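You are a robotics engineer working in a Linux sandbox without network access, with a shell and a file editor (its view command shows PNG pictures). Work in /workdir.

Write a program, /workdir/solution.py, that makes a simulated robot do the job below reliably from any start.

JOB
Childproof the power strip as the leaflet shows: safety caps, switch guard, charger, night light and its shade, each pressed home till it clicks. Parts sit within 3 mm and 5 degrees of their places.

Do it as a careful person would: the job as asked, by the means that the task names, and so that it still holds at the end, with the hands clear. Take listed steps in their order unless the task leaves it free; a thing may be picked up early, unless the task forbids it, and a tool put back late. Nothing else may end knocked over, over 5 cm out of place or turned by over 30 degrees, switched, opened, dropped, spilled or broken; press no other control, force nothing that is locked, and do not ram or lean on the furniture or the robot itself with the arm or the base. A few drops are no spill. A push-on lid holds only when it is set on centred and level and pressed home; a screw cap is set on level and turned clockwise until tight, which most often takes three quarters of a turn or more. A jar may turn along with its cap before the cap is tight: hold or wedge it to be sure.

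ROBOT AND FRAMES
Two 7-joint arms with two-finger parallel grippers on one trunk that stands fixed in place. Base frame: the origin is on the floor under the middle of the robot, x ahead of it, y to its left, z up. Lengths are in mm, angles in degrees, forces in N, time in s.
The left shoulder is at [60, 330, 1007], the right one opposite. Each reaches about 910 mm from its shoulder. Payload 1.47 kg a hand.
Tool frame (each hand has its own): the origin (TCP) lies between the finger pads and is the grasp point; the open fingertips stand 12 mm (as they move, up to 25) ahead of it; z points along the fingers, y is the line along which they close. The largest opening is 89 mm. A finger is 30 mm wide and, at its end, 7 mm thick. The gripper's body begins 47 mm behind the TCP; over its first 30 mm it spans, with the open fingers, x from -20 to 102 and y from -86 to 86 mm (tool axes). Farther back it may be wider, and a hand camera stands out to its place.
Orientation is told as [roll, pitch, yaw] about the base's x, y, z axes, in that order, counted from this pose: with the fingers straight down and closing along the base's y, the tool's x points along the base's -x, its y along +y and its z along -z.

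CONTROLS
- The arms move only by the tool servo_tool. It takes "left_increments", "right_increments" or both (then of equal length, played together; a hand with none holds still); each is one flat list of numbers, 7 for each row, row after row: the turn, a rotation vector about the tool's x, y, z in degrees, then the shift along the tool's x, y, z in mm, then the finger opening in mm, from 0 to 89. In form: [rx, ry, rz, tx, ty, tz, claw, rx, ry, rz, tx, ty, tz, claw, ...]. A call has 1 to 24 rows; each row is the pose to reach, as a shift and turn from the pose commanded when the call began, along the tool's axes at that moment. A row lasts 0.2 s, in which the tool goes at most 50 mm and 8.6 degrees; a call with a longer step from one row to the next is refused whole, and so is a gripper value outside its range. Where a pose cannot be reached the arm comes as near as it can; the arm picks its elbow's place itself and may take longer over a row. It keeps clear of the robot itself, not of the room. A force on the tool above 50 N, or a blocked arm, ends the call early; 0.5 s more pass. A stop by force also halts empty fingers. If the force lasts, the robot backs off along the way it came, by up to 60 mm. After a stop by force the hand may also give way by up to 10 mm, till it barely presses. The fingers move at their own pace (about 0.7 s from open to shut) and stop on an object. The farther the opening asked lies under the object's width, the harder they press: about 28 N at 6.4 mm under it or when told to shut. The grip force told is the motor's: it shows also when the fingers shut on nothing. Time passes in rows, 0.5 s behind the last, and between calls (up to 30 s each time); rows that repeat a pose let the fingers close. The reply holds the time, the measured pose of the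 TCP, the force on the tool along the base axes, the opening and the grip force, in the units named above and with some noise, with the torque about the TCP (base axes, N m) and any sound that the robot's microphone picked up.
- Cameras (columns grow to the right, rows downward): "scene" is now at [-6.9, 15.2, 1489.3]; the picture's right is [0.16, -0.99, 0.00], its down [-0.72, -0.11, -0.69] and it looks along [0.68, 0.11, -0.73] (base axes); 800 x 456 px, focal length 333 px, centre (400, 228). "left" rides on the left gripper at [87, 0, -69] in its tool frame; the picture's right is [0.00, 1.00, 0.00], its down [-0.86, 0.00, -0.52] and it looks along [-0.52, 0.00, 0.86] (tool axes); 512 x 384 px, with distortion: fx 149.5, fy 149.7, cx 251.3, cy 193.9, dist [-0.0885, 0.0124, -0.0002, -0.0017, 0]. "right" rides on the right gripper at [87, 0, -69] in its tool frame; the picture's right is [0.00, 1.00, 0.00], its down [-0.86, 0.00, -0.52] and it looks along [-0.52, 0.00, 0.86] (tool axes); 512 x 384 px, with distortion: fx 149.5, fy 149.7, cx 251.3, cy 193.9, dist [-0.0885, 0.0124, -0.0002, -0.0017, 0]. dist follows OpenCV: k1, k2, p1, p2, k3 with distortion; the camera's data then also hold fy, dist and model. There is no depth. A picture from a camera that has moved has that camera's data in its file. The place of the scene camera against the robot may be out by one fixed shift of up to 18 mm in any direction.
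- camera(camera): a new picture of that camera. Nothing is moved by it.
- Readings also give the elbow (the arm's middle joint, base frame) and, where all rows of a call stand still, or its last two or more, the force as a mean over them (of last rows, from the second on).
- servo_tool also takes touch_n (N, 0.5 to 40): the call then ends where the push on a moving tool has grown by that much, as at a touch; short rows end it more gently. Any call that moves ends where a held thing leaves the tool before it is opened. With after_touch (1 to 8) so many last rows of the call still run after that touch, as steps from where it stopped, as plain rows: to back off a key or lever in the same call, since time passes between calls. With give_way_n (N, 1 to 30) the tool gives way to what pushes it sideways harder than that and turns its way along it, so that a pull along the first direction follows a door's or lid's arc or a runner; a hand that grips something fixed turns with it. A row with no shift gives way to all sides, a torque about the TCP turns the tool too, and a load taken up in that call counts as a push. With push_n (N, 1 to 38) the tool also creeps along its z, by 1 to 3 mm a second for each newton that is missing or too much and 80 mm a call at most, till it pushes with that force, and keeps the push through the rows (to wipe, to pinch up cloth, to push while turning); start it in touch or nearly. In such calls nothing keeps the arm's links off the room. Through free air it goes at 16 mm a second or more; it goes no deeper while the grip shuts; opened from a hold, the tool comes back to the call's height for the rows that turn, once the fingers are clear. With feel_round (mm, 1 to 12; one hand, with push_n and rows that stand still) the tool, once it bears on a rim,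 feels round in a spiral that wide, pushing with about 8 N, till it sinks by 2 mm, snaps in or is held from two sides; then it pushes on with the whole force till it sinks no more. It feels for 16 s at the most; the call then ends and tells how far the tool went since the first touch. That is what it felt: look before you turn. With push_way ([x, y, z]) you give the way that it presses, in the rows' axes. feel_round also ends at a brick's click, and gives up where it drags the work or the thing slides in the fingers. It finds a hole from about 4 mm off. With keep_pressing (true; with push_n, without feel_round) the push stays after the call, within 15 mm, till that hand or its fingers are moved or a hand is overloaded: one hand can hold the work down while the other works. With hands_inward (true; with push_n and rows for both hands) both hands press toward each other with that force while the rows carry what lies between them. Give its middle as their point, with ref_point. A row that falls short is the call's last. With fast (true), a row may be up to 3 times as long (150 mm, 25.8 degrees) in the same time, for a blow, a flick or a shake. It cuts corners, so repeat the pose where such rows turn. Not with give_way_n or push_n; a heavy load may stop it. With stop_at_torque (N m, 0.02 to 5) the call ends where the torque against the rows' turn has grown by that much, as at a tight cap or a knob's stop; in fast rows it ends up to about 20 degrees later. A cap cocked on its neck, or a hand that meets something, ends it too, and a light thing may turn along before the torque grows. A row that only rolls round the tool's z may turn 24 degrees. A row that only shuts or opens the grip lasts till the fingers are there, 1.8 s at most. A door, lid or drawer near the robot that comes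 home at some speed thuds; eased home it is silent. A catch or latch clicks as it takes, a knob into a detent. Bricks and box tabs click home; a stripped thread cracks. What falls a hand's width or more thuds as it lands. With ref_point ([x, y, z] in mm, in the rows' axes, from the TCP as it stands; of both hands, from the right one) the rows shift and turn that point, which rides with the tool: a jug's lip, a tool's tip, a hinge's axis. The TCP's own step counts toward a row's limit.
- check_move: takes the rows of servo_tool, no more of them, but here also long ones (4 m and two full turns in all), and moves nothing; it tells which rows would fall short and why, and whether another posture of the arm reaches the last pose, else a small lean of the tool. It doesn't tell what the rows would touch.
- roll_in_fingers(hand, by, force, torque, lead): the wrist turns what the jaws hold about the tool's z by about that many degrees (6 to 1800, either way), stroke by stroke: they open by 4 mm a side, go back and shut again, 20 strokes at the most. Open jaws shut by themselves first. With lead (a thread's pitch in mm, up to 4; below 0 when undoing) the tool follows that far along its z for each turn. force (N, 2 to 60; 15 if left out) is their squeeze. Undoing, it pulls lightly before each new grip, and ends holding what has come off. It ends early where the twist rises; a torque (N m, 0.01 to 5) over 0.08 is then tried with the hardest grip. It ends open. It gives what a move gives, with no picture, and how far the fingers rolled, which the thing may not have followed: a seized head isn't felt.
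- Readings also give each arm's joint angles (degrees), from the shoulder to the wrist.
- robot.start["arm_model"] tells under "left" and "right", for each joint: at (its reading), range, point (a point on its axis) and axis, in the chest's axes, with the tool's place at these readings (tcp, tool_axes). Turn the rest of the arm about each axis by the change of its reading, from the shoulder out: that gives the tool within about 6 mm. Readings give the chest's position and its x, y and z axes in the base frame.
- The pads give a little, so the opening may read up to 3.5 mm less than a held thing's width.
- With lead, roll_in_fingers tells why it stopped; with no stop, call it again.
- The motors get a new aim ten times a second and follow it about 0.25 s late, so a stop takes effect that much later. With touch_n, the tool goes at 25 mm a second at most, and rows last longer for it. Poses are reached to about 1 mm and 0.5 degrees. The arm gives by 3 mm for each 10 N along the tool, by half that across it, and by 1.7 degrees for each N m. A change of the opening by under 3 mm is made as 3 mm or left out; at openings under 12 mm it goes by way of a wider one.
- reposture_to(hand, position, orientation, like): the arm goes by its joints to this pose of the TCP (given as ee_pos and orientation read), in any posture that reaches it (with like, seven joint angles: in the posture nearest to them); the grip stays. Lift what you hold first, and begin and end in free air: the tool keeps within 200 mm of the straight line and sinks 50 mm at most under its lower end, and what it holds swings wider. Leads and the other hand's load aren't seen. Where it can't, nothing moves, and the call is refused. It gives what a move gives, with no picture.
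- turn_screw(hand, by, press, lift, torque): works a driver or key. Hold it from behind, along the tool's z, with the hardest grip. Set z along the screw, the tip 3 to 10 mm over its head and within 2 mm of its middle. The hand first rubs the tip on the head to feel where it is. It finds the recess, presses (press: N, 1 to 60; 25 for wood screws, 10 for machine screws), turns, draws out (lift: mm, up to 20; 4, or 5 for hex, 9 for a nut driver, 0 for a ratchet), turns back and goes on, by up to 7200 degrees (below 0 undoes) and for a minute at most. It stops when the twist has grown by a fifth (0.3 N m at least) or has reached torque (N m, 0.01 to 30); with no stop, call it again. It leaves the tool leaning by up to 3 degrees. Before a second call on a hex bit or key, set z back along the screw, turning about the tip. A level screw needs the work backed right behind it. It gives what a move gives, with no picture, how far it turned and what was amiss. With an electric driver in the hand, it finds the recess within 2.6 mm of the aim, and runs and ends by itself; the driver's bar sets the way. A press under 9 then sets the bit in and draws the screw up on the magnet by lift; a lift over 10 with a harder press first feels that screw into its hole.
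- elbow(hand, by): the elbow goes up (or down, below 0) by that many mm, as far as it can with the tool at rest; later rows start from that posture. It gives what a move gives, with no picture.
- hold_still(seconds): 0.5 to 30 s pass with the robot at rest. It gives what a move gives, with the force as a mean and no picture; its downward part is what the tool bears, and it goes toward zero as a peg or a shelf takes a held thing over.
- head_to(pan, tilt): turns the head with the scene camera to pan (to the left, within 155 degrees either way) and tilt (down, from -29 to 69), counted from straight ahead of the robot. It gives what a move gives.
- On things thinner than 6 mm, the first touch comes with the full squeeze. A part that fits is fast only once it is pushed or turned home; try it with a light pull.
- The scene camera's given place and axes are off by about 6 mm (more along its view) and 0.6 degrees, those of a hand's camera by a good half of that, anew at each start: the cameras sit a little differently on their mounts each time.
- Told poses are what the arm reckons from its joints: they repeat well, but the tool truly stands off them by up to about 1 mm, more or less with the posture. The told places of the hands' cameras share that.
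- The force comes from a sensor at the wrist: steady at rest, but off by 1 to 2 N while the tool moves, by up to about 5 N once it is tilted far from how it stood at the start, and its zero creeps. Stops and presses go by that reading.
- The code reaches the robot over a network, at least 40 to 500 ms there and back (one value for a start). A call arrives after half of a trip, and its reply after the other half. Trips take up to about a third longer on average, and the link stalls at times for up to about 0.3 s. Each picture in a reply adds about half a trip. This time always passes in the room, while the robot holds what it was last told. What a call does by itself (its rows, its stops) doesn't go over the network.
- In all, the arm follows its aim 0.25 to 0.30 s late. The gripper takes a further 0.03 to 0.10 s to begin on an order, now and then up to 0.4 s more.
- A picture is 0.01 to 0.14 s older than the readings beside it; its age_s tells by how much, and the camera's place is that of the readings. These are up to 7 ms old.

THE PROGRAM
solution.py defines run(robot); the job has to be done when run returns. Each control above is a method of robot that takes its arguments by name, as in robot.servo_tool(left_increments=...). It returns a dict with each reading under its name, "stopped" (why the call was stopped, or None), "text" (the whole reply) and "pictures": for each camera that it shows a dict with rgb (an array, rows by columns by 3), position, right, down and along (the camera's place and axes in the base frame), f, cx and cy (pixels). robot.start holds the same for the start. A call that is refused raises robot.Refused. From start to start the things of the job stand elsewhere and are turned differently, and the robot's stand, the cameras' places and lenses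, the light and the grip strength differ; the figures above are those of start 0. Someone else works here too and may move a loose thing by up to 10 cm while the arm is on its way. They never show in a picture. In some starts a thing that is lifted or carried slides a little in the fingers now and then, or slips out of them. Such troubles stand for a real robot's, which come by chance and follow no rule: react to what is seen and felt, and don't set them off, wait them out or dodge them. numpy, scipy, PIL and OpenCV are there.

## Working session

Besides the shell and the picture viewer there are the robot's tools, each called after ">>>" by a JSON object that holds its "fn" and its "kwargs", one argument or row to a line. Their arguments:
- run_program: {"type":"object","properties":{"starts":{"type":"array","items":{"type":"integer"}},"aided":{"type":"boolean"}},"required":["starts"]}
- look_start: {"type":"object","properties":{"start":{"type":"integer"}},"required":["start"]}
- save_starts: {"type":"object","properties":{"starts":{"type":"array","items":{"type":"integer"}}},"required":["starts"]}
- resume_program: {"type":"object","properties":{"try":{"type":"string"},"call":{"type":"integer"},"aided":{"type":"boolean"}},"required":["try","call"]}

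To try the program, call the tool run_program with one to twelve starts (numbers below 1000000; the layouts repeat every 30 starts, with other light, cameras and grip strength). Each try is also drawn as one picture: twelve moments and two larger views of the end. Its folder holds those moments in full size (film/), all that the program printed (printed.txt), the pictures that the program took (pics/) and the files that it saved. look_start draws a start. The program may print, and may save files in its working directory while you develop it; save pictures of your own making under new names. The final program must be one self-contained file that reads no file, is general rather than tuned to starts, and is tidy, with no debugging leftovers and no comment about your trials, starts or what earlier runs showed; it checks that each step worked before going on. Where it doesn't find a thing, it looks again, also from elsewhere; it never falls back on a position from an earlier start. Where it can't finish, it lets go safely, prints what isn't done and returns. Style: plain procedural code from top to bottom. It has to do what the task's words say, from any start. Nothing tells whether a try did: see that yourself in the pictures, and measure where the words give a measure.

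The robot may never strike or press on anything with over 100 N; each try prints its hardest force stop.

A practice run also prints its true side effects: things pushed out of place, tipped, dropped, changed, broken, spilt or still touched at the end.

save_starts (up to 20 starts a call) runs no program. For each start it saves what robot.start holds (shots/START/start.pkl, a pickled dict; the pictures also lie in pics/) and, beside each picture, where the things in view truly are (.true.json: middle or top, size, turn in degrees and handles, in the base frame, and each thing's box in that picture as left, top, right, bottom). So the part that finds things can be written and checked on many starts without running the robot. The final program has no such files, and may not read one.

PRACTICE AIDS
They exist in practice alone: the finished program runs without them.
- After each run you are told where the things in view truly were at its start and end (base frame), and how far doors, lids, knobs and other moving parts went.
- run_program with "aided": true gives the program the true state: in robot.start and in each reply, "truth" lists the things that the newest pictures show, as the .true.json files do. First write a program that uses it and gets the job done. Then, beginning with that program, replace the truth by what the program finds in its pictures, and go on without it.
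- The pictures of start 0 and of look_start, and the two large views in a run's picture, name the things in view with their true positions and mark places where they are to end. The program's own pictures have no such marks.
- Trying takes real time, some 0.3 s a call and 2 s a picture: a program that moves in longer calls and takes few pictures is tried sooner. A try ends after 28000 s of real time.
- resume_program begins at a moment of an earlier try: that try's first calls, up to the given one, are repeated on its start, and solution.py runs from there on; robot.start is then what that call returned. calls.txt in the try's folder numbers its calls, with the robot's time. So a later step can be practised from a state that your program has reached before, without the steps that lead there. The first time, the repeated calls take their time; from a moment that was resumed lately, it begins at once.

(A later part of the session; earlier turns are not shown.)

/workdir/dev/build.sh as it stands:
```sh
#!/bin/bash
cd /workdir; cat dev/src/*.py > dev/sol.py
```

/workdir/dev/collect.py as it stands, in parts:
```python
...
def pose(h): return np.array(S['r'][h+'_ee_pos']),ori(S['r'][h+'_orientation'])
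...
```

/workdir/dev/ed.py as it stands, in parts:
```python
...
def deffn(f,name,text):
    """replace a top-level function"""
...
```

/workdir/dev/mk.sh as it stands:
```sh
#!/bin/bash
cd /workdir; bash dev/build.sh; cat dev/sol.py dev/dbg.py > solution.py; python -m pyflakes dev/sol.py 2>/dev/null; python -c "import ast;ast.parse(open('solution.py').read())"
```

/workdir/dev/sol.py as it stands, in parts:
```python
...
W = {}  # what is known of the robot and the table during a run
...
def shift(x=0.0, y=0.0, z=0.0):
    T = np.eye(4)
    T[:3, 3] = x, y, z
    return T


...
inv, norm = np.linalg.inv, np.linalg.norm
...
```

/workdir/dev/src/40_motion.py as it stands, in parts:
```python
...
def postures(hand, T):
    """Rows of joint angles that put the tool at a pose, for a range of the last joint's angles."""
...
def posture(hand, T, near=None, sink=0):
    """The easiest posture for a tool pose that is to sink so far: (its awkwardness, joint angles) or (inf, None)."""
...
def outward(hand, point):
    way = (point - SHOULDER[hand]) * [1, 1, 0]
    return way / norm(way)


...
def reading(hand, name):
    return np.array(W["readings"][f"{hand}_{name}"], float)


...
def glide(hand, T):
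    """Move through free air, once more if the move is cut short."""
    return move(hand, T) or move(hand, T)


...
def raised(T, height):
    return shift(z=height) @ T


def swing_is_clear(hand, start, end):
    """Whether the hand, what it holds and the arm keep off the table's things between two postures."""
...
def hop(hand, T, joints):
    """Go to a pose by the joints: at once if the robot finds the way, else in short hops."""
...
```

```bash
cd /workdir/dev; cat src/20_vision.py
```

```text
# ---------------------------------------------------------------- pictures

def make_view(name, picture, tool=None, opening=0.0):
    told = np.eye(4)
    told[:3] = np.array([picture[k] for k in ("right", "down", "along", "position")]).T
    told[:3, :3] = Rotation.from_matrix(told[:3, :3]).as_matrix()
    view = dict(name=name, told=told, tool=tool, rgb=picture["rgb"].astype(np.float32),
                focal=np.array([picture["f"], picture.get("fy", picture["f"])]),
                centre=np.array([picture["cx"], picture["cy"]]), dist=picture.get("dist", np.zeros(5)))
    view["clear"] = np.ones(view["rgb"].shape[:2], np.uint8)
    if tool is not None:
        for box in gripper_boxes(opening):
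            corners = carry(tool, list(itertools.product(*[np.linspace(a, b, 4) for a, b in box])))
            if box[0][0] < 0 and box[2][0] > -100:
                cv2.fillConvexPoly(view["clear"], cv2.convexHull(project(view, corners).astype(np.int32)), 0)
        view["clear"][300:] = 0
        view["clear"] = cv2.erode(view["clear"], np.ones((5, 5)))
    return view


def eye(view):
    return view["told"] @ W["mount"][view["name"]]


def project(view, points, camera=None):
    camera = eye(view) if camera is None else camera
    local = (points - camera[:3, 3]) @ camera[:3, :3]
    depth = np.maximum(local[..., 2], 0.2 * np.abs(local[..., :2]).max(-1) + 1e-3)
    x, y = local[..., 0] / depth, local[..., 1] / depth
    k1, k2, p1, p2, _ = view["dist"]
    r2 = x * x + y * y
    gain = 1 + k1 * r2 + k2 * r2 * r2
    bent = np.stack([x * gain + 2 * p1 * x * y + p2 * (r2 + 2 * x * x),
                     y * gain + 2 * p2 * x * y + p1 * (r2 + 2 * y * y)], -1)
    return bent * view["focal"] + view["centre"]


def sample(image, pixels, mode=cv2.INTER_LINEAR):
    grid = np.ascontiguousarray(pixels if pixels.ndim == 3 else pixels[None], np.float32)
    values = cv2.remap(image, grid, None, mode)
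    return values if pixels.ndim == 3 else values[0]


def table_points(step, z):
    """A grid over the work area; rows run along y and columns along x."""
    x, y = np.meshgrid(np.arange(AREA[0][0], AREA[0][1], step), np.arange(AREA[1][0], AREA[1][1], step))
    return np.stack([x, y, np.full(x.shape, float(z))], -1)


AREA = ((360, 1100), (-760, 760))


def wood_colour(view):
    pixels = project(view, table_points(10, W["table"])[16:-16, 10:54])
    rgb = sample(view["rgb"], pixels)[sample(view["clear"], pixels, cv2.INTER_NEAREST) > 0]
    r, g, b = rgb.T
    rgb = rgb[(r > 1.05 * g) & (g > 1.15 * b) & (g > 50)]
    return np.median(rgb, 0) if len(rgb) > 20 else np.array([140.0, 115, 70])


def enclosed(mask):
    """The small areas that a mask surrounds."""
    closed = cv2.morphologyEx(np.uint8(mask), cv2.MORPH_CLOSE, np.ones((3, 3)))
    _, pieces, sizes, _ = cv2.connectedComponentsWithStats(1 - closed, connectivity=4)
    return cv2.dilate(np.uint8((pieces > 0) & (sizes[pieces, 4] < 3000)), np.ones((3, 3)))


def colours(view):
    """For each material, how likely each pixel is to show it, in per cent."""
    if "maps" not in view:
        smooth = cv2.GaussianBlur(view["rgb"], (0, 0), 0.7) / W["white"][view["name"]].astype(np.float32)
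        r, g, b = np.log(smooth + 5).transpose(2, 0, 1)
        usual = np.log(wood_colour(view) / W["white"][view["name"]] + 5).astype(np.float32)
        red, blue, light = r - g, b - g, g - np.float32(np.log(wood_colour(view)[1]))
        warm = red - np.interp(blue, [-1.2, -0.8, -0.5, -0.3, -0.1], [0.3, 0.27, 0.22, 0.165, 0.09])
        neutral = ramp((r - b) / np.interp(light, [-0.6, 0.1], [0.5, 0.19]), 1.35, 0.65) * ramp(red, -0.3, -0.15)
        black = ramp(light, -0.85, -1.25)
        maps = dict(
            white=neutral * ramp(light, -0.9, -0.5), neutral=neutral, black=black * ramp(r - b, 1.8, 1.3),
            teal=ramp(red, -0.1, -0.4), arrow=ramp(red, -0.02, -0.14), port=ramp(b - r, 0.05, 0.25),
            orange=ramp(warm, 0.08, 0.18) * ramp(red, 0.9, 0.75) * ramp(blue, -0.1, -0.25) * (1 - black),
            yellow=ramp(warm, -0.04, -0.09) * ramp(blue, -0.2, -0.35) * ramp(red, -0.02, 0.04) * ramp(light, -0.8, -0.4),
            plate=ramp(g - cv2.GaussianBlur(g, (0, 0), 10), -0.1, 0.1),
            print=cv2.dilate(ramp(cv2.morphologyEx(g, cv2.MORPH_TOPHAT, np.ones((7, 7))), 0.3, 0.7), np.ones((3, 3))),
            dot=cv2.dilate(ramp(cv2.morphologyEx(g, cv2.MORPH_BLACKHAT, np.ones((9, 9))), 0.1, 0.3), np.ones((3, 3))),
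            hole=ramp(light, -0.4, -0.9))
        for material in ("orange", "yellow"):
            maps[material] = np.maximum(maps[material], enclosed(maps[material] > 0.5))
        shell = np.maximum(maps["orange"], maps["yellow"]) > 0.5
        maps["hollow"] = shell * ramp(cv2.morphologyEx(g * shell, cv2.MORPH_BLACKHAT, np.ones((45, 45))), 0.1, 0.35)
        maps["black"] = np.maximum(maps["black"], neutral * ramp(light, -0.2, -0.5))
        maps["dark"] = np.maximum(0.75 * black, maps["black"])
        maps["print"] *= 1 - cv2.dilate(maps["port"], np.ones((5, 5)))
        maps["lamp"] = np.maximum(maps["teal"], maps["white"] * cv2.dilate(maps["teal"], np.ones((25, 25))))
        maps["metal"] = np.maximum.reduce([neutral, maps["black"], maps["teal"], maps["orange"], maps["yellow"]])
        maps["wood"] = 1 - maps["metal"]
        sharp = [abs(m - cv2.medianBlur((m.clip(0, 6) * 40).astype(np.uint8), 15) / np.float32(40)) for m in (g, r - b)]
        maps["pin"] = np.maximum(maps["metal"], ramp(np.maximum(*sharp), 0.08, 0.25))
        maps["pale"] = ramp(r - b - light, 1.0, 0.2) * maps["wood"]
        maps["spot"] = np.maximum(maps["metal"], maps["hole"])
        maps["top"] = ramp(abs(red - usual[0] + usual[1]), 0.12, 0.06) * maps["wood"]
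        view["maps"] = {material: np.uint8(100 * image + 0.5) for material, image in maps.items()}
    return view["maps"]


def evidence(views, material, points):
    """The views' evidence for a material at a grid of points, from -1 to 1."""
    total, weight = 0, 1e-4
    for view in views:
        pixels = project(view, points)
        seen = sample(view["clear"], pixels, cv2.INTER_NEAREST) * (200 / norm(points - eye(view)[:3, 3], axis=2)) ** 3
        if "level" in view:
            seen *= sample(view["level"], pixels / 2, cv2.INTER_NEAREST) <= np.maximum(points[..., 2], W["table"])
        total = total + seen * (sample(colours(view)[material], pixels) / 50 - 1)
        weight = weight + seen
    return (total / weight).astype(np.float32)


def plan_view(views, material, z, step):
    return evidence(views, material, table_points(step, z))


# ----------------------------------------------------------- shape fitting

def paint(view, things, corner, size):
    """Which patch shows at each pixel of a window. Things are (shape, pose), far ones first."""
    camera = eye(view)
    ids, drawn = np.zeros(size[::-1], np.uint8), [None]
    for number, (shape, T) in enumerate(things):
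        spot = (camera[:3, 3] - T[:3, 3]) @ T[:3, :3]
        order, gap = [], 0
        for index, (_, points, normal) in enumerate(shape):
            if normal is None:
                gap = max(points[:, 2].min() - spot[2], spot[2] - points[:, 2].max())
            if normal is None or normal @ (spot - points[0]) > 0.15 * norm(spot - points[0]):
                order.append((-gap, index))
        for _, index in sorted(order):
            material, points, normal = shape[index]
            pixels = project(view, carry(T, points), camera)
            hull = cv2.convexHull(pixels.astype(np.float32), returnPoints=False)[:, 0]
            inset = pixels[hull] - 0.5 * np.sign(pixels[hull] - pixels[hull].mean(0)) - corner
            cv2.fillConvexPoly(ids, (inset * 16).round().astype(np.int32), len(drawn), shift=4)
            drawn.append((number, material, points[hull], pixels[hull], index))
    return ids, drawn


def window(view, shape, T, margin):
    pixels = project(view, carry(T, np.vstack([points for _, points, _ in shape])))
    limit = np.array(view["clear"].shape[::-1])
    low = np.clip(pixels.min(0) - margin, 0, limit - 2).astype(int)
    high = np.clip(pixels.max(0) + margin, low + 2, limit).astype(int)
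    return low, high - low


def find_edges(view, shape, T, reach, in_front=()):
    """Points on the shape's visible outlines, their normals and the pixels where the picture has them."""
    corner, size = window(view, shape, T, 6)
    ids, drawn = paint(view, [(shape, T), *in_front], corner, size)
    maps, steps = colours(view), np.arange(-reach - 2.5, reach + 2.6, 0.5)
    materials = np.array([""] + [d[1] if d[0] == 0 else "other" for d in drawn[1:]])
    found, expected = [(np.zeros((0, 3)), np.zeros((0, 2)), np.zeros((0, 2)))], 0
    for number, material, corners, hull, _ in drawn[1:]:
        if number or material in ("wood", "grey", "pin", "print", "port", "dot", "hollow"):
            continue
        sides = np.roll(hull, -1, 0) - hull
        length = np.r_[0, np.cumsum(norm(sides, axis=1))]
        if not 12 < length[-1] < 3000:
            continue
        along = np.arange(0.5, length[-1], max(2, length[-1] / 70))
        k = np.searchsorted(length, along) - 1
        ways = (np.roll(corners, -1, 0) - corners)[k]
        points = corners[k] + ways * ((along - length[k]) / (length[k + 1] - length[k]))[:, None]
        pixels = project(view, carry(T, points))
        way = project(view, carry(T, points + 0.01 * ways)) - pixels
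        normals = np.c_[way[:, 1], -way[:, 0]] / (norm(way, axis=1)[:, None] + 1e-9)
        inner, outer = (materials[sample(ids, pixels + s * normals - corner, cv2.INTER_NEAREST)] for s in (-1.5, 2))
        usable = (inner == material) & (outer != material) & (outer != "other")
        usable &= sample(view["clear"], pixels + 2 * normals, cv2.INTER_NEAREST) > 0
        if not usable.any():
            continue
        points, pixels, normals = points[usable], pixels[usable], normals[usable]
        lines = pixels[:, None] + steps[:, None] * normals[:, None]
        profile = cv2.blur(sample(view["rgb"], lines, cv2.INTER_CUBIC), (2, 1))
        linear = np.abs(profile) ** 2.2 / (2.2 * profile.mean((1, 2), keepdims=True).clip(1) ** 1.2)
        slope = norm(linear[:, 7:-4] - linear[:, 4:-7], axis=2)
        fits = np.exp(-0.5 * (steps[5:-6] / reach) ** 2) * np.ones_like(slope)
        if material != "board":
            inside = sample(maps[material], lines) / 100
            unsure = (inside[:, 1:-10] > 0.45) & (inside[:, 10:-1] == 0.5)
            fits *= np.maximum(inside[:, 1:-10] - inside[:, 10:-1], 0.2 * unsure) + 0.02
        peaks = (slope[:, 1:-1] >= slope[:, :-2]) & (slope[:, 1:-1] >= slope[:, 2:])
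        merit = peaks * np.sqrt(slope[:, 1:-1]) * fits[:, 1:-1]
        row, k = np.arange(len(points)), merit.argmax(1) + 1
        a, b, c = slope[row, k - 1], slope[row, k], slope[row, k + 1]
        offset = steps[5 + k] + 0.25 * (a - c) / np.minimum(a - 2 * b + c, -1e-6)
        good = (merit.max(1) > 0.5) & (b > 9)
        found.append((points[good], normals[good], (pixels + offset[:, None] * normals)[good]))
        expected += len(points)
    return [np.vstack(column) for column in zip(*found)] + [expected]


def edge_errors(view, edges, T, camera=None):
    points, normals, pixels, _ = edges
    return ((project(view, carry(T, points), camera) - pixels) * normals).sum(1)


def settle(errors, start, give, scale):
    """Robust least squares; each value may leave zero by about its give."""
    values, free = np.array(start, float), np.flatnonzero(give)
    for _ in range(3):
        now = errors(values)
        slopes = np.array([(errors(values + 0.01 * np.eye(len(values))[i]) - now) / 0.01 for i in free]).T
        weights = 1 / (1 + (now / scale) ** 2)
        spring = 1 / np.asarray(give, float)[free] ** 2
        values[free] -= np.linalg.solve(slopes.T * weights @ slopes + np.diag(spring),
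                                        slopes.T * weights @ now + spring * values[free])
    return values


def fit(views, shape, T, give, axes=None, reaches=(6, 3, 2), in_front=()):
    """Move a pose onto the pictures' edges. Returns it and the share of its outline that was found.

    give limits the shifts and turns along the given axes (the base's if none are given).
    """
    pivot = np.eye(4) if axes is None else axes.copy()
    pivot[:3, 3] = carry(T, shape[0][1].mean(0))
    local, values = inv(pivot) @ T, np.zeros(6)
    for reach in reaches:
        edges = [find_edges(view, shape, pivot @ nudge(values) @ local, reach, in_front) for view in views]

        def errors(v):
            return np.concatenate([edge_errors(view, e, pivot @ nudge(v) @ local) for view, e in zip(views, edges)])
        values = settle(errors, values, give, reach / 4)
    return pivot @ nudge(values) @ local, (np.abs(errors(values)) < 1).sum() / max(sum(e[3] for e in edges), 20)


MARK_WEIGHT = dict(arrow=4, dot=8, print=2, hollow=0.5)


def shown(kind, T):
    """A part's shape, without the pins if they are sunk in a hole."""
    sunk = PARTS[kind]["pins"] and tilt(T) < 8 and T[2, 3] < height_at(W["ground"], T[:3, 3]) + 5
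    return PARTS[kind]["shape"][:-3] if sunk else PARTS[kind]["shape"]


def likeness(views, kind, T):
    """How well the colours bear out a part's pose.

    Returns a sum over its pixels, the share of its body that agrees (-1 to 1)
    and the evidence of its marks and pins alone in square mm.
    """
    shape, body, marks, keying, area = shown(kind, T), 0.0, 0.0, 0.0, 1e-6
    for view in views:
        (x, y), (w, h) = window(view, shape, T, 3)
        ids, drawn = paint(view, [(shape, T)], (x, y), (w, h))
        clear = view["clear"][y:y + h, x:x + w] > 0
        maps = {material: image[y:y + h, x:x + w] for material, image in colours(view).items()}
        pixel_area, prongs = (norm(eye(view)[:3, 3] - T[:3, 3]) / view["focal"][0]) ** 2, np.zeros_like(clear)
        for number, (*_, index) in enumerate(drawn[1:], 1):
            (material, points, normal), covered = shape[index], (ids == number) & clear
            if points[:, 2].min() < 0:
                prongs, material = prongs | covered, "pin"
            elif normal is not None:
                own = MARK_WEIGHT.get(material, 1) * (maps[material][covered] / 50 - 1).sum()
                marks, keying, material = marks + own, keying + own * pixel_area, "metal"
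            votes = maps[material][covered] / 50 - 1
            body, area = body + votes.sum(), area + (0.35 + 0.65 * abs(votes)).sum()
        if prongs.any():
            beside = clear & (cv2.dilate(paint(view, [(shape[:1], T)], (x, y), (w, h))[0], np.ones((3, 3))) == 0)
            between = beside & ~prongs & (cv2.dilate(np.uint8(prongs), np.ones((5, 5))) > 0)
            if between.any():
                keying += (maps["pin"][prongs & beside] - maps["pin"][between].mean() - 15).sum() / 50 * pixel_area
    return body + marks, body / area, keying
```

```bash
cd /workdir/dev; cat src/30_survey.py src/35_parts.py; cat dbg.py drop.py sm.sh ed.py
```

```text
# ------------------------------------------------------ the table's layout

def match(layers, z, step, angles, allowed=None):
    """The best place on the level z for a flat pattern.

    Layers are (plan view, patches); patches are (outline, weight), later ones on top.
    """
    half = int(max(np.abs(points[:, :2]).max() for _, patches in layers for points, _ in patches) * 1.42 / step)
    best = (-np.inf, None)
    for angle in angles:
        score = 0
        for plan, patches in layers:
            kernel = np.zeros((2 * half + 1, 2 * half + 1), np.float32)
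            for points, weight in patches:
                corners = carry(turn(z=angle), points)[:, :2] / step + half
                cv2.fillConvexPoly(kernel, (corners * 16).astype(np.int32), weight, shift=4)
            score = score + cv2.filter2D(plan, -1, kernel / np.abs(kernel).sum(), borderType=cv2.BORDER_CONSTANT)
        score = np.where(True if allowed is None else allowed, score / len(layers), -1)
        row, column = np.unravel_index(score.argmax(), score.shape)
        if score.max() > best[0]:
            best = score.max(), shift(AREA[0][0] + column * step, AREA[1][0] + row * step, z) @ turn(z=angle)
    return best


def find_strip(views):
    z = W["table"] + STRIP_HEIGHT
    plates = [(outline(176, 130, 0, 0, x=26), -1)] + [(points, 1) for _, points, _ in STRIP[1:7]]
    body = [(outline(276, 180, 30, 0), 1), (outline(236, 140, 14, 0), -0.5)]
    return match([(plan_view(views, "plate", z, 4), plates), (plan_view(views, "wood", z, 4), body)],
                 z, 4, range(0, 360, 5))


def balance(name, views):
    """Take a camera's white from the outlets' plates."""
    spots = carry(W["strip"], [(x + a, y + b, 0) for x, y in OUTLETS for a in (-14, 14) for b in (-12, 0, 12)])
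    tints = []
    for view in views:
        pixels = project(view, spots)
        rgb = sample(view["rgb"], pixels)[sample(view["clear"], pixels, cv2.INTER_NEAREST) > 0]
        tints += list(rgb / (rgb[:, 1:2] + 1e-3))
        view.pop("maps", None)
    W["white"][name] = np.median(tints, 0)


def calibrate(views):
    """Find the strip's pose and how the cameras really sit from the outlets' edges."""
    names = sorted({view["name"] for view in views})
    strip, values = W["strip"], np.zeros(6 + 6 * len(names))
    give = [20, 20, 0, 0, 0, 10] + [4, 4, 4, 0.5, 0.5, 0.5] * len(names)

    def unpack(v):
        W["strip"] = strip @ nudge(v)
        for index, name in enumerate(names, 1):
            W["mount"][name] = nudge(v[6 * index:])

    def errors(v):
        unpack(v)
        return np.concatenate([edge_errors(view, e, W["strip"]) for view, e in zip(views, edges)])

    edges = []
    for view in views:
        alone = fit([view], STRIP, strip, (8, 8, 8, 0, 0, 4), reaches=(7, 4, 2))[0]
        edges.append(find_edges(view, STRIP, alone, 2))
    for scale in (5, 1, 0.4):
        values = settle(errors, values, give, scale)
    return (np.abs(errors(values)) < 0.7).mean()


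def find_boards(views):
    z, boards = W["table"] + BOARD_HEIGHT, []
    rim = [(outline(292, 232, 28, 0), -1), (outline(260, 200, 12, 0), 1), (outline(228, 168, 0, 0), 0)]
    holes = [(outline(240, 180, 0, 0), -0.03)] + [(outline(22, 22, 11, 0, x, y), 1) for x, y in HOLES]
    layers = [(plan_view(views, "pale", z, 4), rim), (plan_view(views, "spot", z, 4), holes)]
    places = table_points(4, z)
    for _ in range(2):
        allowed = np.all([norm(places - T[:3, 3], axis=2) > 165 for T in boards + [W["strip"]]], 0)
        score, T = match(layers, z, 4, range(0, 360, 3), allowed)
        near = sorted(views, key=lambda view: norm(eye(view)[:3, 3] - T[:3, 3]))[:5]
        if score > 0.3:
            boards.append(fit(near, BOARD, T, (8, 8, 0, 0, 0, 3), reaches=(4, 2, 2))[0])
    return boards


def find_bin(views):
    z = W["table"] + BIN_HEIGHT
    inside = [(outline(260, 280, 50, 0), -1), (outline(210, 230, 30, 0), 0.5)]
    rim = [(outline(210, 230, 30, 0), 1), (outline(180, 200, 15, 0), 0), (outline(110, 130, 0, 0), -0.7)]
    score, T = match([(plan_view(views, "metal", z, 5), inside), (plan_view(views, "neutral", z, 5), rim)],
                     z, 5, range(0, 180, 5))
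    near = sorted(views, key=lambda view: norm(eye(view)[:3, 3] - T[:3, 3]))[:4]
    fits = [fit(near, BIN, T @ turn(z=a), (20, 20, 0, 0, 0, 8), reaches=(12, 8, 4, 2)) for a in (0, 90)]
    return dict(bin=(BIN_ROOM, max(fits, key=lambda found: found[1])[0])) if score > 0.3 else {}


def find_leaflet(views):
    foot = [(outline(50, 480, 0, 0), -1), (outline(25, 420, 0, 0, x=12.5), 1)]
    score, T = match([(plan_view(views, "neutral", W["table"] + 2, 5), foot)], W["table"], 5, range(-60, 61, 2))
    return dict(leaflet=(LEAFLET, T)) if score > 0.5 else {}


def find_top(views):
    """Where there is table, as a map like the relief."""
    wood = np.uint8(plan_view(views, "top", W["table"], 2) > 0.3)
    _, pieces, sizes, _ = cv2.connectedComponentsWithStats(cv2.morphologyEx(wood, cv2.MORPH_OPEN, np.ones((17, 17))))
    box = cv2.boxPoints(cv2.minAreaRect(cv2.findNonZero(np.uint8((pieces > 0) & (sizes[pieces, 4] > 5000)))))
    return cv2.fillConvexPoly(np.zeros_like(wood), box.astype(np.int32), 1)


def cells(points):
    return (points[..., :2] - [AREA[0][0], AREA[1][0]]) / 2


def relief(parts=()):
    """A height map of the table with its furniture and the given parts."""
    heights = np.full(table_points(2, 0).shape[:2], W["table"], np.float32)
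    things = [(STRIP, W["strip"])] * (W["strip"] is not None) + [(BOARD, T) for T in W["boards"]]
    things += W["others"].values()
    things += [(PARTS[part["kind"]]["shape"], part["pose"]) for part in parts]
    patches = [carry(T, points) for shape, T in things for _, points, normal in shape if normal is None]
    for points in sorted(patches, key=lambda points: points[:, 2].max()):
        hull = cv2.convexHull((cells(points) * 16).astype(np.int32))
        cv2.fillConvexPoly(heights, hull, float(points[:, 2].max()), shift=4)
    return heights


def height_at(heights, points):
    column, row = np.moveaxis(cells(np.asarray(points)).round().astype(int), -1, 0)
    return heights[np.clip(row, 0, len(heights) - 1), np.clip(column, 0, heights.shape[1] - 1)]

# ----------------------------------------------------------- finding parts

def patch_of_table(centre, half, step, z):
    x, y = np.meshgrid(*[np.arange(c - half, c + half + 0.1, step) for c in centre[:2]])
    return np.stack([x, y, np.full(x.shape, float(z))], -1)


def backdrop(view):
    """For each pixel, the point of the table or its furniture that would show there."""
    if "backdrop" not in view:
        camera, (fx, fy), (cx, cy) = eye(view), view["focal"], view["centre"]
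        pixels = np.dstack(np.meshgrid(np.arange(0.5, 512, 2), np.arange(0.5, 384, 2)))
        flat = cv2.undistortPoints(pixels.reshape(-1, 1, 2), np.array([[fx, 0, cx], [0, fy, cy], [0, 0, 1]]),
                                   np.array(view["dist"], float)).reshape(pixels.shape)
        rays = np.dstack([flat, np.ones(flat.shape[:2])]) @ camera[:3, :3].T
        rays /= np.maximum(-rays[..., 2:], 0.05)
        hits = camera[:3, 3] + rays * (camera[2, 3] - W["table"])
        for z in W["table"] + np.array([13, BOARD_HEIGHT, 36, STRIP_HEIGHT, 60, BIN_HEIGHT, 110, 150, 190]):
            points = camera[:3, 3] + rays * max(camera[2, 3] - z, 0)
            hits = np.where(height_at(W["ground"], points)[..., None] > z - 0.5, points, hits)
        view["backdrop"] = hits.astype(np.float32)
    return view["backdrop"]


def full_size(mask):
    return cv2.dilate(cv2.resize(np.uint8(mask), (512, 384), interpolation=cv2.INTER_NEAREST), np.ones((3, 3))) > 0


def telling_colours(view):
    """A view's colour maps, in which the furniture and the fitted parts don't count for a loose part."""
    hits, maps = backdrop(view), dict(colours(view))
    rise = height_at(W["ground"], hits) - W["table"]
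    x, y, z = np.moveaxis(carry(inv(W["strip"]), hits), -1, 0)
    strip = (abs(x) < 120) & (abs(y) < 72)
    foreign = full_size(~strip & (rise > 1) & (abs(rise - BOARD_HEIGHT) > 0.5) | (height_at(W["top"], hits) == 0))
    for material in ("white", "black", "dark", "pin", "orange", "yellow", "lamp"):
        doubtful = foreign if material in ("orange", "yellow", "lamp") else foreign | full_size(strip)
        maps[material] = np.where(doubtful, np.minimum(maps[material], 50), maps[material])
    fitted = [(shown(part["kind"], part["pose"]), part["pose"]) for part in W["parts"] if part["seat"] is not None]
    plates, taken = (cv2.dilate(paint(view, things, (0, 0), (512, 384))[0], np.ones((5, 5)))
                     for things in ([(STRIP[1:-1], W["strip"])], [(STRIP[-1:], W["strip"])] + fitted))
    top = full_size((abs(x) < 112) & (abs(y) < 64) & (z > -1)) & (taken == 0) & (view["clear"] > 0)
    bare = top & (plates == 0)
    if bare.sum() > 300:
        green = cv2.GaussianBlur(view["rgb"][..., 1], (0, 0), 0.7)
        green /= np.median(green[bare]) + 1
        maps["white"][bare] = np.minimum(colours(view)["white"][bare], 100 * ramp(green[bare], 1.3, 1.8))
        for number in np.unique(plates[top & ~bare]):
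            plate = top & (plates == number)
            maps["white"][plate] = maps["white"][plate] * (1 + ramp(green[plate] / np.median(green[plate]), 1.12, 1.3))
        for material in ("black", "dark"):
            maps[material] = np.maximum(maps[material], np.uint8(100 * top * ramp(green, 0.8, 0.5)))
    return maps


def focus(view, point=None):
    """A view for finding loose parts, without the pixels where something hides the point."""
    hits, clear = backdrop(view), view["clear"]
    if point is not None:
        level, towards = height_at(W["ground"], point), (eye(view)[:3, 3] - point)[:2]
        in_front = (hits[..., 2] > level + 5) & ((hits - point)[..., :2] @ towards > 10 * norm(towards))
        clear = clear & ~full_size(in_front)
    if "telling" not in view:
        view["telling"] = telling_colours(view)
    return dict(view, maps=view["telling"], clear=clear, level=hits[..., 2] - 1)


def resting(kind, rest, yaw, spot, level):
    """The pose of a part whose middle is over a spot and which lies on a level."""
    T = turn(z=yaw) @ turn(*rest)
    return shift(*(spot[:2] - middle(kind, T)[:2]), level - lowest(kind, T)) @ T


def guesses(views, kind, point):
    """Poses in which a part might rest about a point, each moved onto the part's colour."""
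    part, found = PARTS[kind], []
    levels = np.unique(height_at(W["ground"], patch_of_table(point, 12, 12, 0)))
    levels = [z for z in levels if z < W["table"] + 50] or [W["strip"][2, 3]]
    options = [(rest, level) for rest in part["rests"] for level in levels]
    if part["pins"]:
        options += [((0, 0), level - part["pins"]) for level in levels if level > W["table"]]
    for rest, level in options:
        z = middle(kind, resting(kind, rest, 0, point, level))[2]
        spots = patch_of_table(point, 60, 2, z)
        votes = cv2.GaussianBlur(evidence(views, part["colour"], spots), (0, 0), 5)[15:-15, 15:-15]
        spot = spots[15:-15, 15:-15].reshape(-1, 3)[votes.argmax()]
        found += [resting(kind, rest, yaw, spot, level)
                  for yaw in range(0, part["symmetry"] if rest[0] % 180 == rest[1] == 0 else 360, 15)]
    return found


def apart(kind, A, B):
    """How far two poses of a part are turned from each other, in degrees."""
    if kind == "shade":
        return tilt(inv(A) @ B)
    return min(norm(rotvec(inv(A) @ B @ turn(z=a))) for a in range(0, 360, PARTS[kind]["symmetry"]))


def spun(kind, T, angle, poses):
    """A pose spun about the part's own axis, and eased into a resting pose if one is like it."""
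    centre = middle(kind, T)
    T = T @ turn(z=angle)
    rest = min(poses, key=lambda P: apart(kind, P, T) + 4 * abs(middle(kind, P)[2] - centre[2]))
    return shift(*(centre - middle(kind, rest))[:2]) @ rest if apart(kind, rest, T) < 20 else T


def recognise(views, kind, poses):
    """The best of these poses once fitted: (pose, quality up to 1, the lead of its marks over its rivals')."""
    def refine(T, leaning=False):
        T, share = fit(views, shown(kind, T), T, (8, 8, 8, 12, 12, 10) if leaning else (8, 8, 0.5, 0, 0, 10))
        total, fraction, keying = likeness(views, kind, T)
        return dict(pose=T, share=share, fraction=fraction, leaning=leaning, keying=keying + 200 * share,
                    score=total + 0.2 * abs(total) * (share - 1))

    def ranked(fits):
        return sorted(fits, key=lambda found: -found["score"])

    chosen, fits = [], []
    for T in sorted(poses, key=lambda T: -likeness(views, kind, T)[0]):
        if all(apart(kind, T, other) > 25 or abs(T[2, 3] - other[2, 3]) > 8 for other in chosen):
            chosen.append(T)
            fits = ranked(fits + [refine(T)])
            if len(fits) >= (14 if fits[0]["share"] > 0.7 else 30):
                break
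    if fits[0]["share"] < 0.8:
        leaning = ranked(refine(found["pose"], True) for found in fits[:len(fits) // 3 + 1])
        if leaning[0]["share"] > fits[0]["share"] + 0.15:
            fits = ranked(leaning + fits)
    best = fits[0]
    if PARTS[kind]["pins"]:
        fits += [refine(best["pose"] @ turn(z=a) if best["leaning"] else spun(kind, best["pose"], a, poses), best["leaning"])
                 for a in (90, 180, 270)]
    fits = [found for found in fits if found["fraction"] > best["fraction"] - 0.15 and found["share"] > best["share"] - 0.3]
    keyed = max(fits, key=lambda found: found["keying"])
    alike = [found for found in fits if apart(kind, keyed["pose"], found["pose"]) < 45]
    rivals = [found["keying"] for found in fits if apart(kind, keyed["pose"], found["pose"]) >= 45]
    best = ranked(alike)[0]
    return best["pose"], min(best["share"], best["fraction"]), keyed["keying"] - max(rivals, default=-np.inf)


def nearest(views, point, count):
    """The views nearest to a point that show it."""
    seeing = [view for view in views if sample(view["clear"], project(view, point[None]), cv2.INTER_NEAREST)[0]]
    return sorted(seeing, key=lambda view: norm(eye(view)[:3, 3] - point))[:count]


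def find_parts(views, kind, count, allowed=True):
    """The likeliest parts of a kind that these views show and that aren't known yet."""
    points, votes, wide = table_points(4, 0), -1, [focus(view) for view in views]
    ground = height_at(W["ground"], points)
    for rise in (6, 19):
        points[..., 2] = ground + rise
        votes = np.maximum(votes, cv2.GaussianBlur(evidence(wide, PARTS[kind]["colour"], points), (0, 0), 2))
    votes -= np.interp(cv2.GaussianBlur(votes, (0, 0), 10), [-1, -0.4, 0, 1], [-0.25, 0, 0, 1])
    votes[(ground > W["table"] + 60) | (height_at(W["top"], points) == 0) | ~np.array(allowed)] = -1
    for part in W["parts"]:
        votes[norm((points - middle(part["kind"], part["pose"]))[..., :2], axis=2) < 28] = -1
    found = []
    while len(found) < count + 6 and votes.max() > 0.05 and sum(part["quality"] > 1 for part in found) < count:
        point, vote = points.reshape(-1, 3)[votes.argmax()], votes.max()
        votes[norm((points - point)[..., :2], axis=2) < 32] = -1
        near = [focus(view, point) for view in nearest(views, point, 4)]
        if near:
            T, quality, _ = recognise(near, kind, guesses(near, kind, point))
            found.append(dict(kind=kind, pose=T, quality=quality + vote / 2, seat=None, failed=[], rounds=0))
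    parts = []
    for part in sorted(found, key=lambda part: -part["quality"]):
        if part["quality"] > 0.25 and all(norm(part["pose"][:3, 3] - p["pose"][:3, 3]) > 25 for p in parts + W["parts"]):
            parts.append(part)
    return parts[:count]

# ======================= development logging =======================
import pickle, time, traceback
np.set_printoptions(precision=1,suppress=True,linewidth=200)
LOG=open('log.txt','w',buffering=1);D=dict(depth=0,n=0,pics=0,truth=[],events=[])
CZ=dict(cap=-4.5,light=9.5,charger=11,guard=9,shade=16.5)
def L(*a): print('%6.1f'%W.get('readings',{}).get('t',0),'c%d'%D['n'],' '*D['depth']+' '.join(str(x) for x in a),file=LOG)
def yawof(T): return np.degrees(np.arctan2(T[1,0],T[0,0]))
def pd(kind,T):
    c=carry(T,(0,0,CZ[kind]));s=f'{kind}@{c} y{yawof(T):.0f} t{tilt(T):.0f}'
    tt=[t for t in D['truth'] if t['name'].endswith(kind)]
    if tt:
        t=min(tt,key=lambda t:norm(c-t['centre']));per=PARTS[kind]['symmetry']
        s+=f" ERR{c-t['centre']} dy{(yawof(T)-t['yaw']+per/2)%per-per/2:.0f} dt{tilt(T)-t['tilt']:.0f}"
    return s
def sd():
    T=W['strip'];s=f'strip {T[:3,3]} y{yawof(T):.1f}'
    for t in D['truth']:
        if t['name']=='power strip': s+=f" true {t['centre'][:2]} {t['yaw']}"
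    return s
class Proxy:
    def __init__(s,r): s.r=r;s.start=r.start;s.Refused=r.Refused
    def __getattr__(s,name):
        def call(**kw):
            D['n']+=1
            try: r=getattr(s.r,name)(**kw)
            except s.Refused as e: L('REFUSED',name,e);raise
            if name=='camera': D['truth']=r.get('truth',[]);D['pics']+=1;return r
            h=kw.get('hand') or ('left' if 'left_increments' in kw else 'right')
            o={k:v for k,v in kw.items() if k in('touch_n','push_n','feel_round','give_way_n')};F=np.array(r[h+'_force'])
            if o and o.get('touch_n')!=9 or r['stopped'] or r.get('heard') or norm(F)>4:
                L('.',name[:5],h[0],o,r[h+'_ee_pos'],r[h+'_orientation'],'F',F,'w',r[h+'_grip_width'],r.get('heard') or '',(r['stopped'] or '').replace('stopped in row','').split('; the comm')[0][:110],[v for k,v in r.items() if 'since' in k] or '',('wrist %s q %s'%(arm_shape(h,np.array([r[h+'_joint angles']]))[1][0],r[h+'_joint angles'])) if 'blocked' in str(r['stopped']) or 'limit' in str(r['stopped']) else '')
            return r
        return call
def wrap(name,before=None,after=None):
    f=globals()[name]
    def g(*a,**k):
        if before: L(name,before(*a,**k))
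        D['depth']+=bool(before)
        try: r=f(*a,**k)
        finally: D['depth']-=bool(before)
        if after:
            s=after(r,*a,**k)
            if s is not None: L('>'+name,s)
        return r
    globals()[name]=g
def wd(w):
    if w is None: return 'NONE'
    t=w['target'];lean=lambda p:round(180-tilt(p['pose']@w['grasp']))
    return f"{'GOAL' if 'seat' in t else 'STAND' if 'board' in t else 'BED'} {w['hand']} cost {w['cost']:.1f} lean {lean(w['start'])}>{lean(t)} w{w['width']} to {t['pose'][:3,3]}"
def slim(v): return {k:(x.astype(np.uint8) if k=='rgb' else x) for k,x in v.items() if k in('name','told','tool','rgb','focal','centre','dist','clear')}
def state(): return {k:W.get(k) for k in('table','strip','boards','others','white','mount','top')}|dict(parts=[{k:p.get(k) for k in('kind','pose','seat')} for p in W['parts']],held=W['held'] and {k:W['held'][k] for k in('kind','grasp','width')})
def keep(r,hand):
    for t in D['truth']:
        if 'bin' in t['name'] or 'board' in t['name'] or 'leaflet' in t['name']:
            o=D.setdefault('furn',{}).setdefault(t['name'],t)
            if norm(np.subtract(o['centre'],t['centre']))>2.5: L('MOVED',t['name'],o['centre'],t['centre']);D['furn'][t['name']]=t
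    D['events'].append(pickle.dumps(dict(view=slim(r),n=D['n'],where=[f.name for f in traceback.extract_stack() if f.name!='g'][-5:-1],truth=D['truth'],state=state())))
wrap('take_view',after=lambda r,h:keep(r,h) or (('held '+pd(W['held']['kind'],held_pose())) if W['held'] else None))
wrap('survey',lambda:'',lambda r:sd()+' boards %d others %d'%(len(W['boards']),len(W['others'])))
wrap('calibrate',after=lambda r,v:(round(r,2),len(v)))
wrap('find_strip',after=lambda r,v:round(r[0],2))
wrap('find_parts',after=lambda r,v,k,*a:[k]+['%.2f '%p['quality']+pd(k,p['pose']).split(' ERR')[0] for p in r])
wrap('search',lambda:'')
wrap('inspect',lambda p:p['kind'],lambda r,p:f"{r} {pd(p['kind'],p['pose'])} q{p['quality']:.2f} sure {p.get('sure')} views {len(p.get('views',[]))}")
wrap('plan',after=lambda r,*a:wd(r));wrap('plan_shunt',after=lambda r,*a:wd(r))
wrap('pick',lambda p,w:'',lambda r,p,w:f"{r} {pd(p['kind'],p['pose'])} w {reading(w['hand'],'grip_width')}")
wrap('travel',after=lambda r,h,T,*a:None if r else f'FAILED {h} {T[:3,3]} at {tool_pose(h)[:3,3]}')
wrap('swing',after=lambda r,h,T,*a:None if r else f'no way {h} {T[:3,3]}')
wrap('relocate_strip',after=lambda r,v,g:f"{r} {fit(v,STRIP,W['strip'],(5,5,0,0,0,3),reaches=(2,),in_front=around(g))[1]:.2f} "+sd())
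wrap('has_moved',after=lambda r,p,v:f"{r} like {likeness([v],p['kind'],p['pose'])[1]:.2f} share {fit([v],shown(p['kind'],p['pose']),p['pose'],(1,1,0,0,0,1),reaches=(2,))[1]:.2f}")
wrap('recognise',after=lambda r,v,k,p:f"n{len(v)} q{r[1]:.2f} lead {min(r[2],999):.0f} {pd(k,r[0])}" if any(f.name=='inspect' for f in traceback.extract_stack()[-5:]) else None)
wrap('still_held',after=lambda r:None if r else 'DROPPED')
wrap('lift',after=lambda r,*a:None if r else 'STUCK')
wrap('lower',after=lambda r,*a,**k:round(r,1))
wrap('put_down',lambda *a:'');wrap('finish',lambda *a:'FINISH');wrap('install',lambda t:(D.update(part=W['held']['part']),t[:3,3])[1],lambda r,*a:D['part']['seat'] is not None);wrap('press_on_top',lambda *a:'',lambda r,*a:round(r,1))
_run=run
def run(robot):
    t0=time.process_time()
    try: _run(Proxy(robot))
    except Exception: L(traceback.format_exc());raise
    finally:
        pickle.dump(D['events'],open('views.pkl','wb'));print('calls',D['n'],'pics',D['pics'],'cpu',round(time.process_time()-t0),'fitted',sum(p['seat'] is not None for p in W['parts']))

# ======================= practice: let parts fall over the strip =======================
_install=install;DR=dict(cap=1,guard=1,charger=1,light=1,shade=1);RS=None
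def install(seat):
    global RS
    RS=RS or np.random.RandomState(int(abs(W['strip'][0,3])*100))
    kind,hand=W['held']['kind'],W['held']['hand']
    if DR[kind] and (kind!='cap' or RS.rand()<.5):
        DR[kind]-=1
        P=W['strip']@shift(RS.uniform(-40,80),RS.uniform(-35,35))@turn(z=0);P[:3,:3]=(W['strip']@seat)[:3,:3]
        if carry_over(P@turn(*RS.uniform(-12,12,3)),70 if kind in('light','shade') else 55):
            L('TESTDROP',kind);grip(hand,min(reading(hand,'grip_width')+12,89));W['held']['lost_at']=held_pose()[:3,3];still_held();return False
    return _install(seat)
#!/bin/bash
# sm.sh RUN: only the notable lines
for d in /workdir/runs/$1*; do echo "== $(basename $d)"; python3 - $d <<'P'
import sys,re
for l in open(sys.argv[1]+'/log.txt'):
    l=re.sub(' +',' ',l.strip());s=l.split(' ',1)[-1];show=False
    if re.search(r'Traceback|Error|File "|FAILED|DROPPED|MOVED|pick False|install False|inspect False|has_moved True|search|NONE|BED|relocate_strip (False|True 0\.[456])|passed its limit|blocked|no way (left|right)|thud|sure False|STUCK|FINISH',l): show=True
    m=re.search(r'>(inspect|take_view).*?ERR\[(.*?)\] dy(\S+) dt(\S+)',l)
    if m:
        e=[abs(float(x)) for x in m[2].split()];t=int(re.search(r' t(\d+) ',l)[1])
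        if max(e)>2.2 or abs(int(m[4]))>2 or abs(int(m[3]))>2 and abs(t-90)>10: show=True
    m=re.search(r'\. (servo|repos) \w \{\} .* F \[(.*?)\] w (\S+)',l)
    if m and m[1]=='repos' and max(abs(float(x)) for x in m[2].split())>5: show=True
    if show: print(' ',s.replace('the force on the tool ','').replace('(the readings are from after the stop)','').replace('believed ','')[:165])
P
done
def sub(f,a,b):
    f='/workdir/dev/'+f if not f.startswith('/') else f
    s=open(f).read(); assert s.count(a)==1,(f,s.count(a),a); open(f,'w').write(s.replace(a,b))
def deffn(f,name,text):
    """replace a top-level function"""
    import re
    f='/workdir/dev/'+f;s=open(f).read()
    m=re.search(r'^(@functools.cache\n)?def '+name+r'\(.*?(?=\n\n\n|\n*\Z)',s,re.S|re.M);assert m,name
    if text is None: s=s[:m.start()]+s[m.end():].lstrip('\n')
    else: s=s[:m.start()]+text.strip('\n')+s[m.end():]
    open(f,'w').write(s)
```

```bash
cd /workdir/dev; cat lr.sh; bash lr.sh 022_start66 108 122 220; grep -n "" ../runs/022_start66/calls.txt | sed -n 110,122p | cut -c1-330
```

```text
#!/bin/bash
# lr.sh RUN from to : raw log between calls
awk -v a=$2 -v b=$3 '{n=substr($2,2)+0} n>=a && n<=b' /workdir/runs/$1/log.txt | sed 's/^ *[0-9.]* //; s/  */ /g; s/the force on the tool changed by as much as was asked/TOUCH/; s/ ([a-z]* hand)//' | cut -c1-${4:-200}
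c109 . servo l {'touch_n': 4} [440.9, 216.5, 769.8] [0.0, 55.0, 175.8] F [-0.2 -0.3 0.1] w 49.9 
c109 >lower -0.6
c112 >pick True cap@[466.4 214.8 752.6] y86 t55 ERR[ 0.4 -0.2 0.6] dy-1 dt-0 w 33.9
c112 install [-30. -34. 0.]
c114 REFUSED reposture_to it found no way there; nothing moved
c117 . repos l {} [544.3, 62.5, 838.0] [26.7, 10.2, -130.3] F [-0.9 0.6 5.3] w 33.9 
c118 . repos l {} [564.2, 47.9, 829.7] [17.0, 0.0, -113.6] F [-8.7 3.9 11.2] w 33.9 
c121 >take_view held cap@[617.7 96.9 826.1] y-160 t0 ERR[-0.3 -0.1 -2.9] dy-1 dt-3
c121 >relocate_strip True 0.98 strip [601.6 54.5 786.4] y-160.0 true [602.0, 55.0] -160.0
110:110 203.7 s servo_tool
111:111 206.0 s servo_tool
112:112 207.1 s servo_tool
113:113 208.2 s servo_tool
114:114 209.9 s reposture_to
115:115 211.2 s reposture_to
116:116 212.6 s reposture_to
117:117 214.0 s reposture_to
118:118 215.3 s reposture_to
119:119 216.7 s reposture_to
120:120 216.8 s camera
121:121 217.9 s servo_tool
122:122 221.6 s servo_tool
```

```bash
cd /workdir/dev; python - <<'E'
from ed import *
deffn('src/40_motion.py','swing','''
def swing(hand, T, sink=0, rises=(0, 50, 110)):
    """Go to a pose by the joints, rising at either end as far as is needed. False if there is no clear way."""
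    def lifted(pose, height):
        return shift(*(-0.3 * height * outward(hand, pose[:3, 3]))) @ raised(pose, height)

    now = reading(hand, "joint angles")
    for before, after in sorted(itertools.product(rises, (0, 50, 110)), key=sum):
        first, last = lifted(W["aim"][hand], before), lifted(T, after)
        risen = postures(hand, first) if before else now[None]
        end = posture(hand, last, now, sink + after)[1]
        if len(risen) and end is not None and swing_is_clear(hand, risen[norm(risen - now, axis=1).argmin()], end):
            if before:
                return glide(hand, first) and swing(hand, T, sink, rises[:-1])
            return hop(hand, last, end) and (not after or glide(hand, T))
    return False
''')
E
bash mk.sh; free -m; df -h /workdir | tail -1
```

```text
               total        used        free      shared  buff/cache   available
Mem:            3984         336        3698          13         148        3648
Swap:              0           0           0
/dev/vda        252G  6.0G   76G   8% /
```

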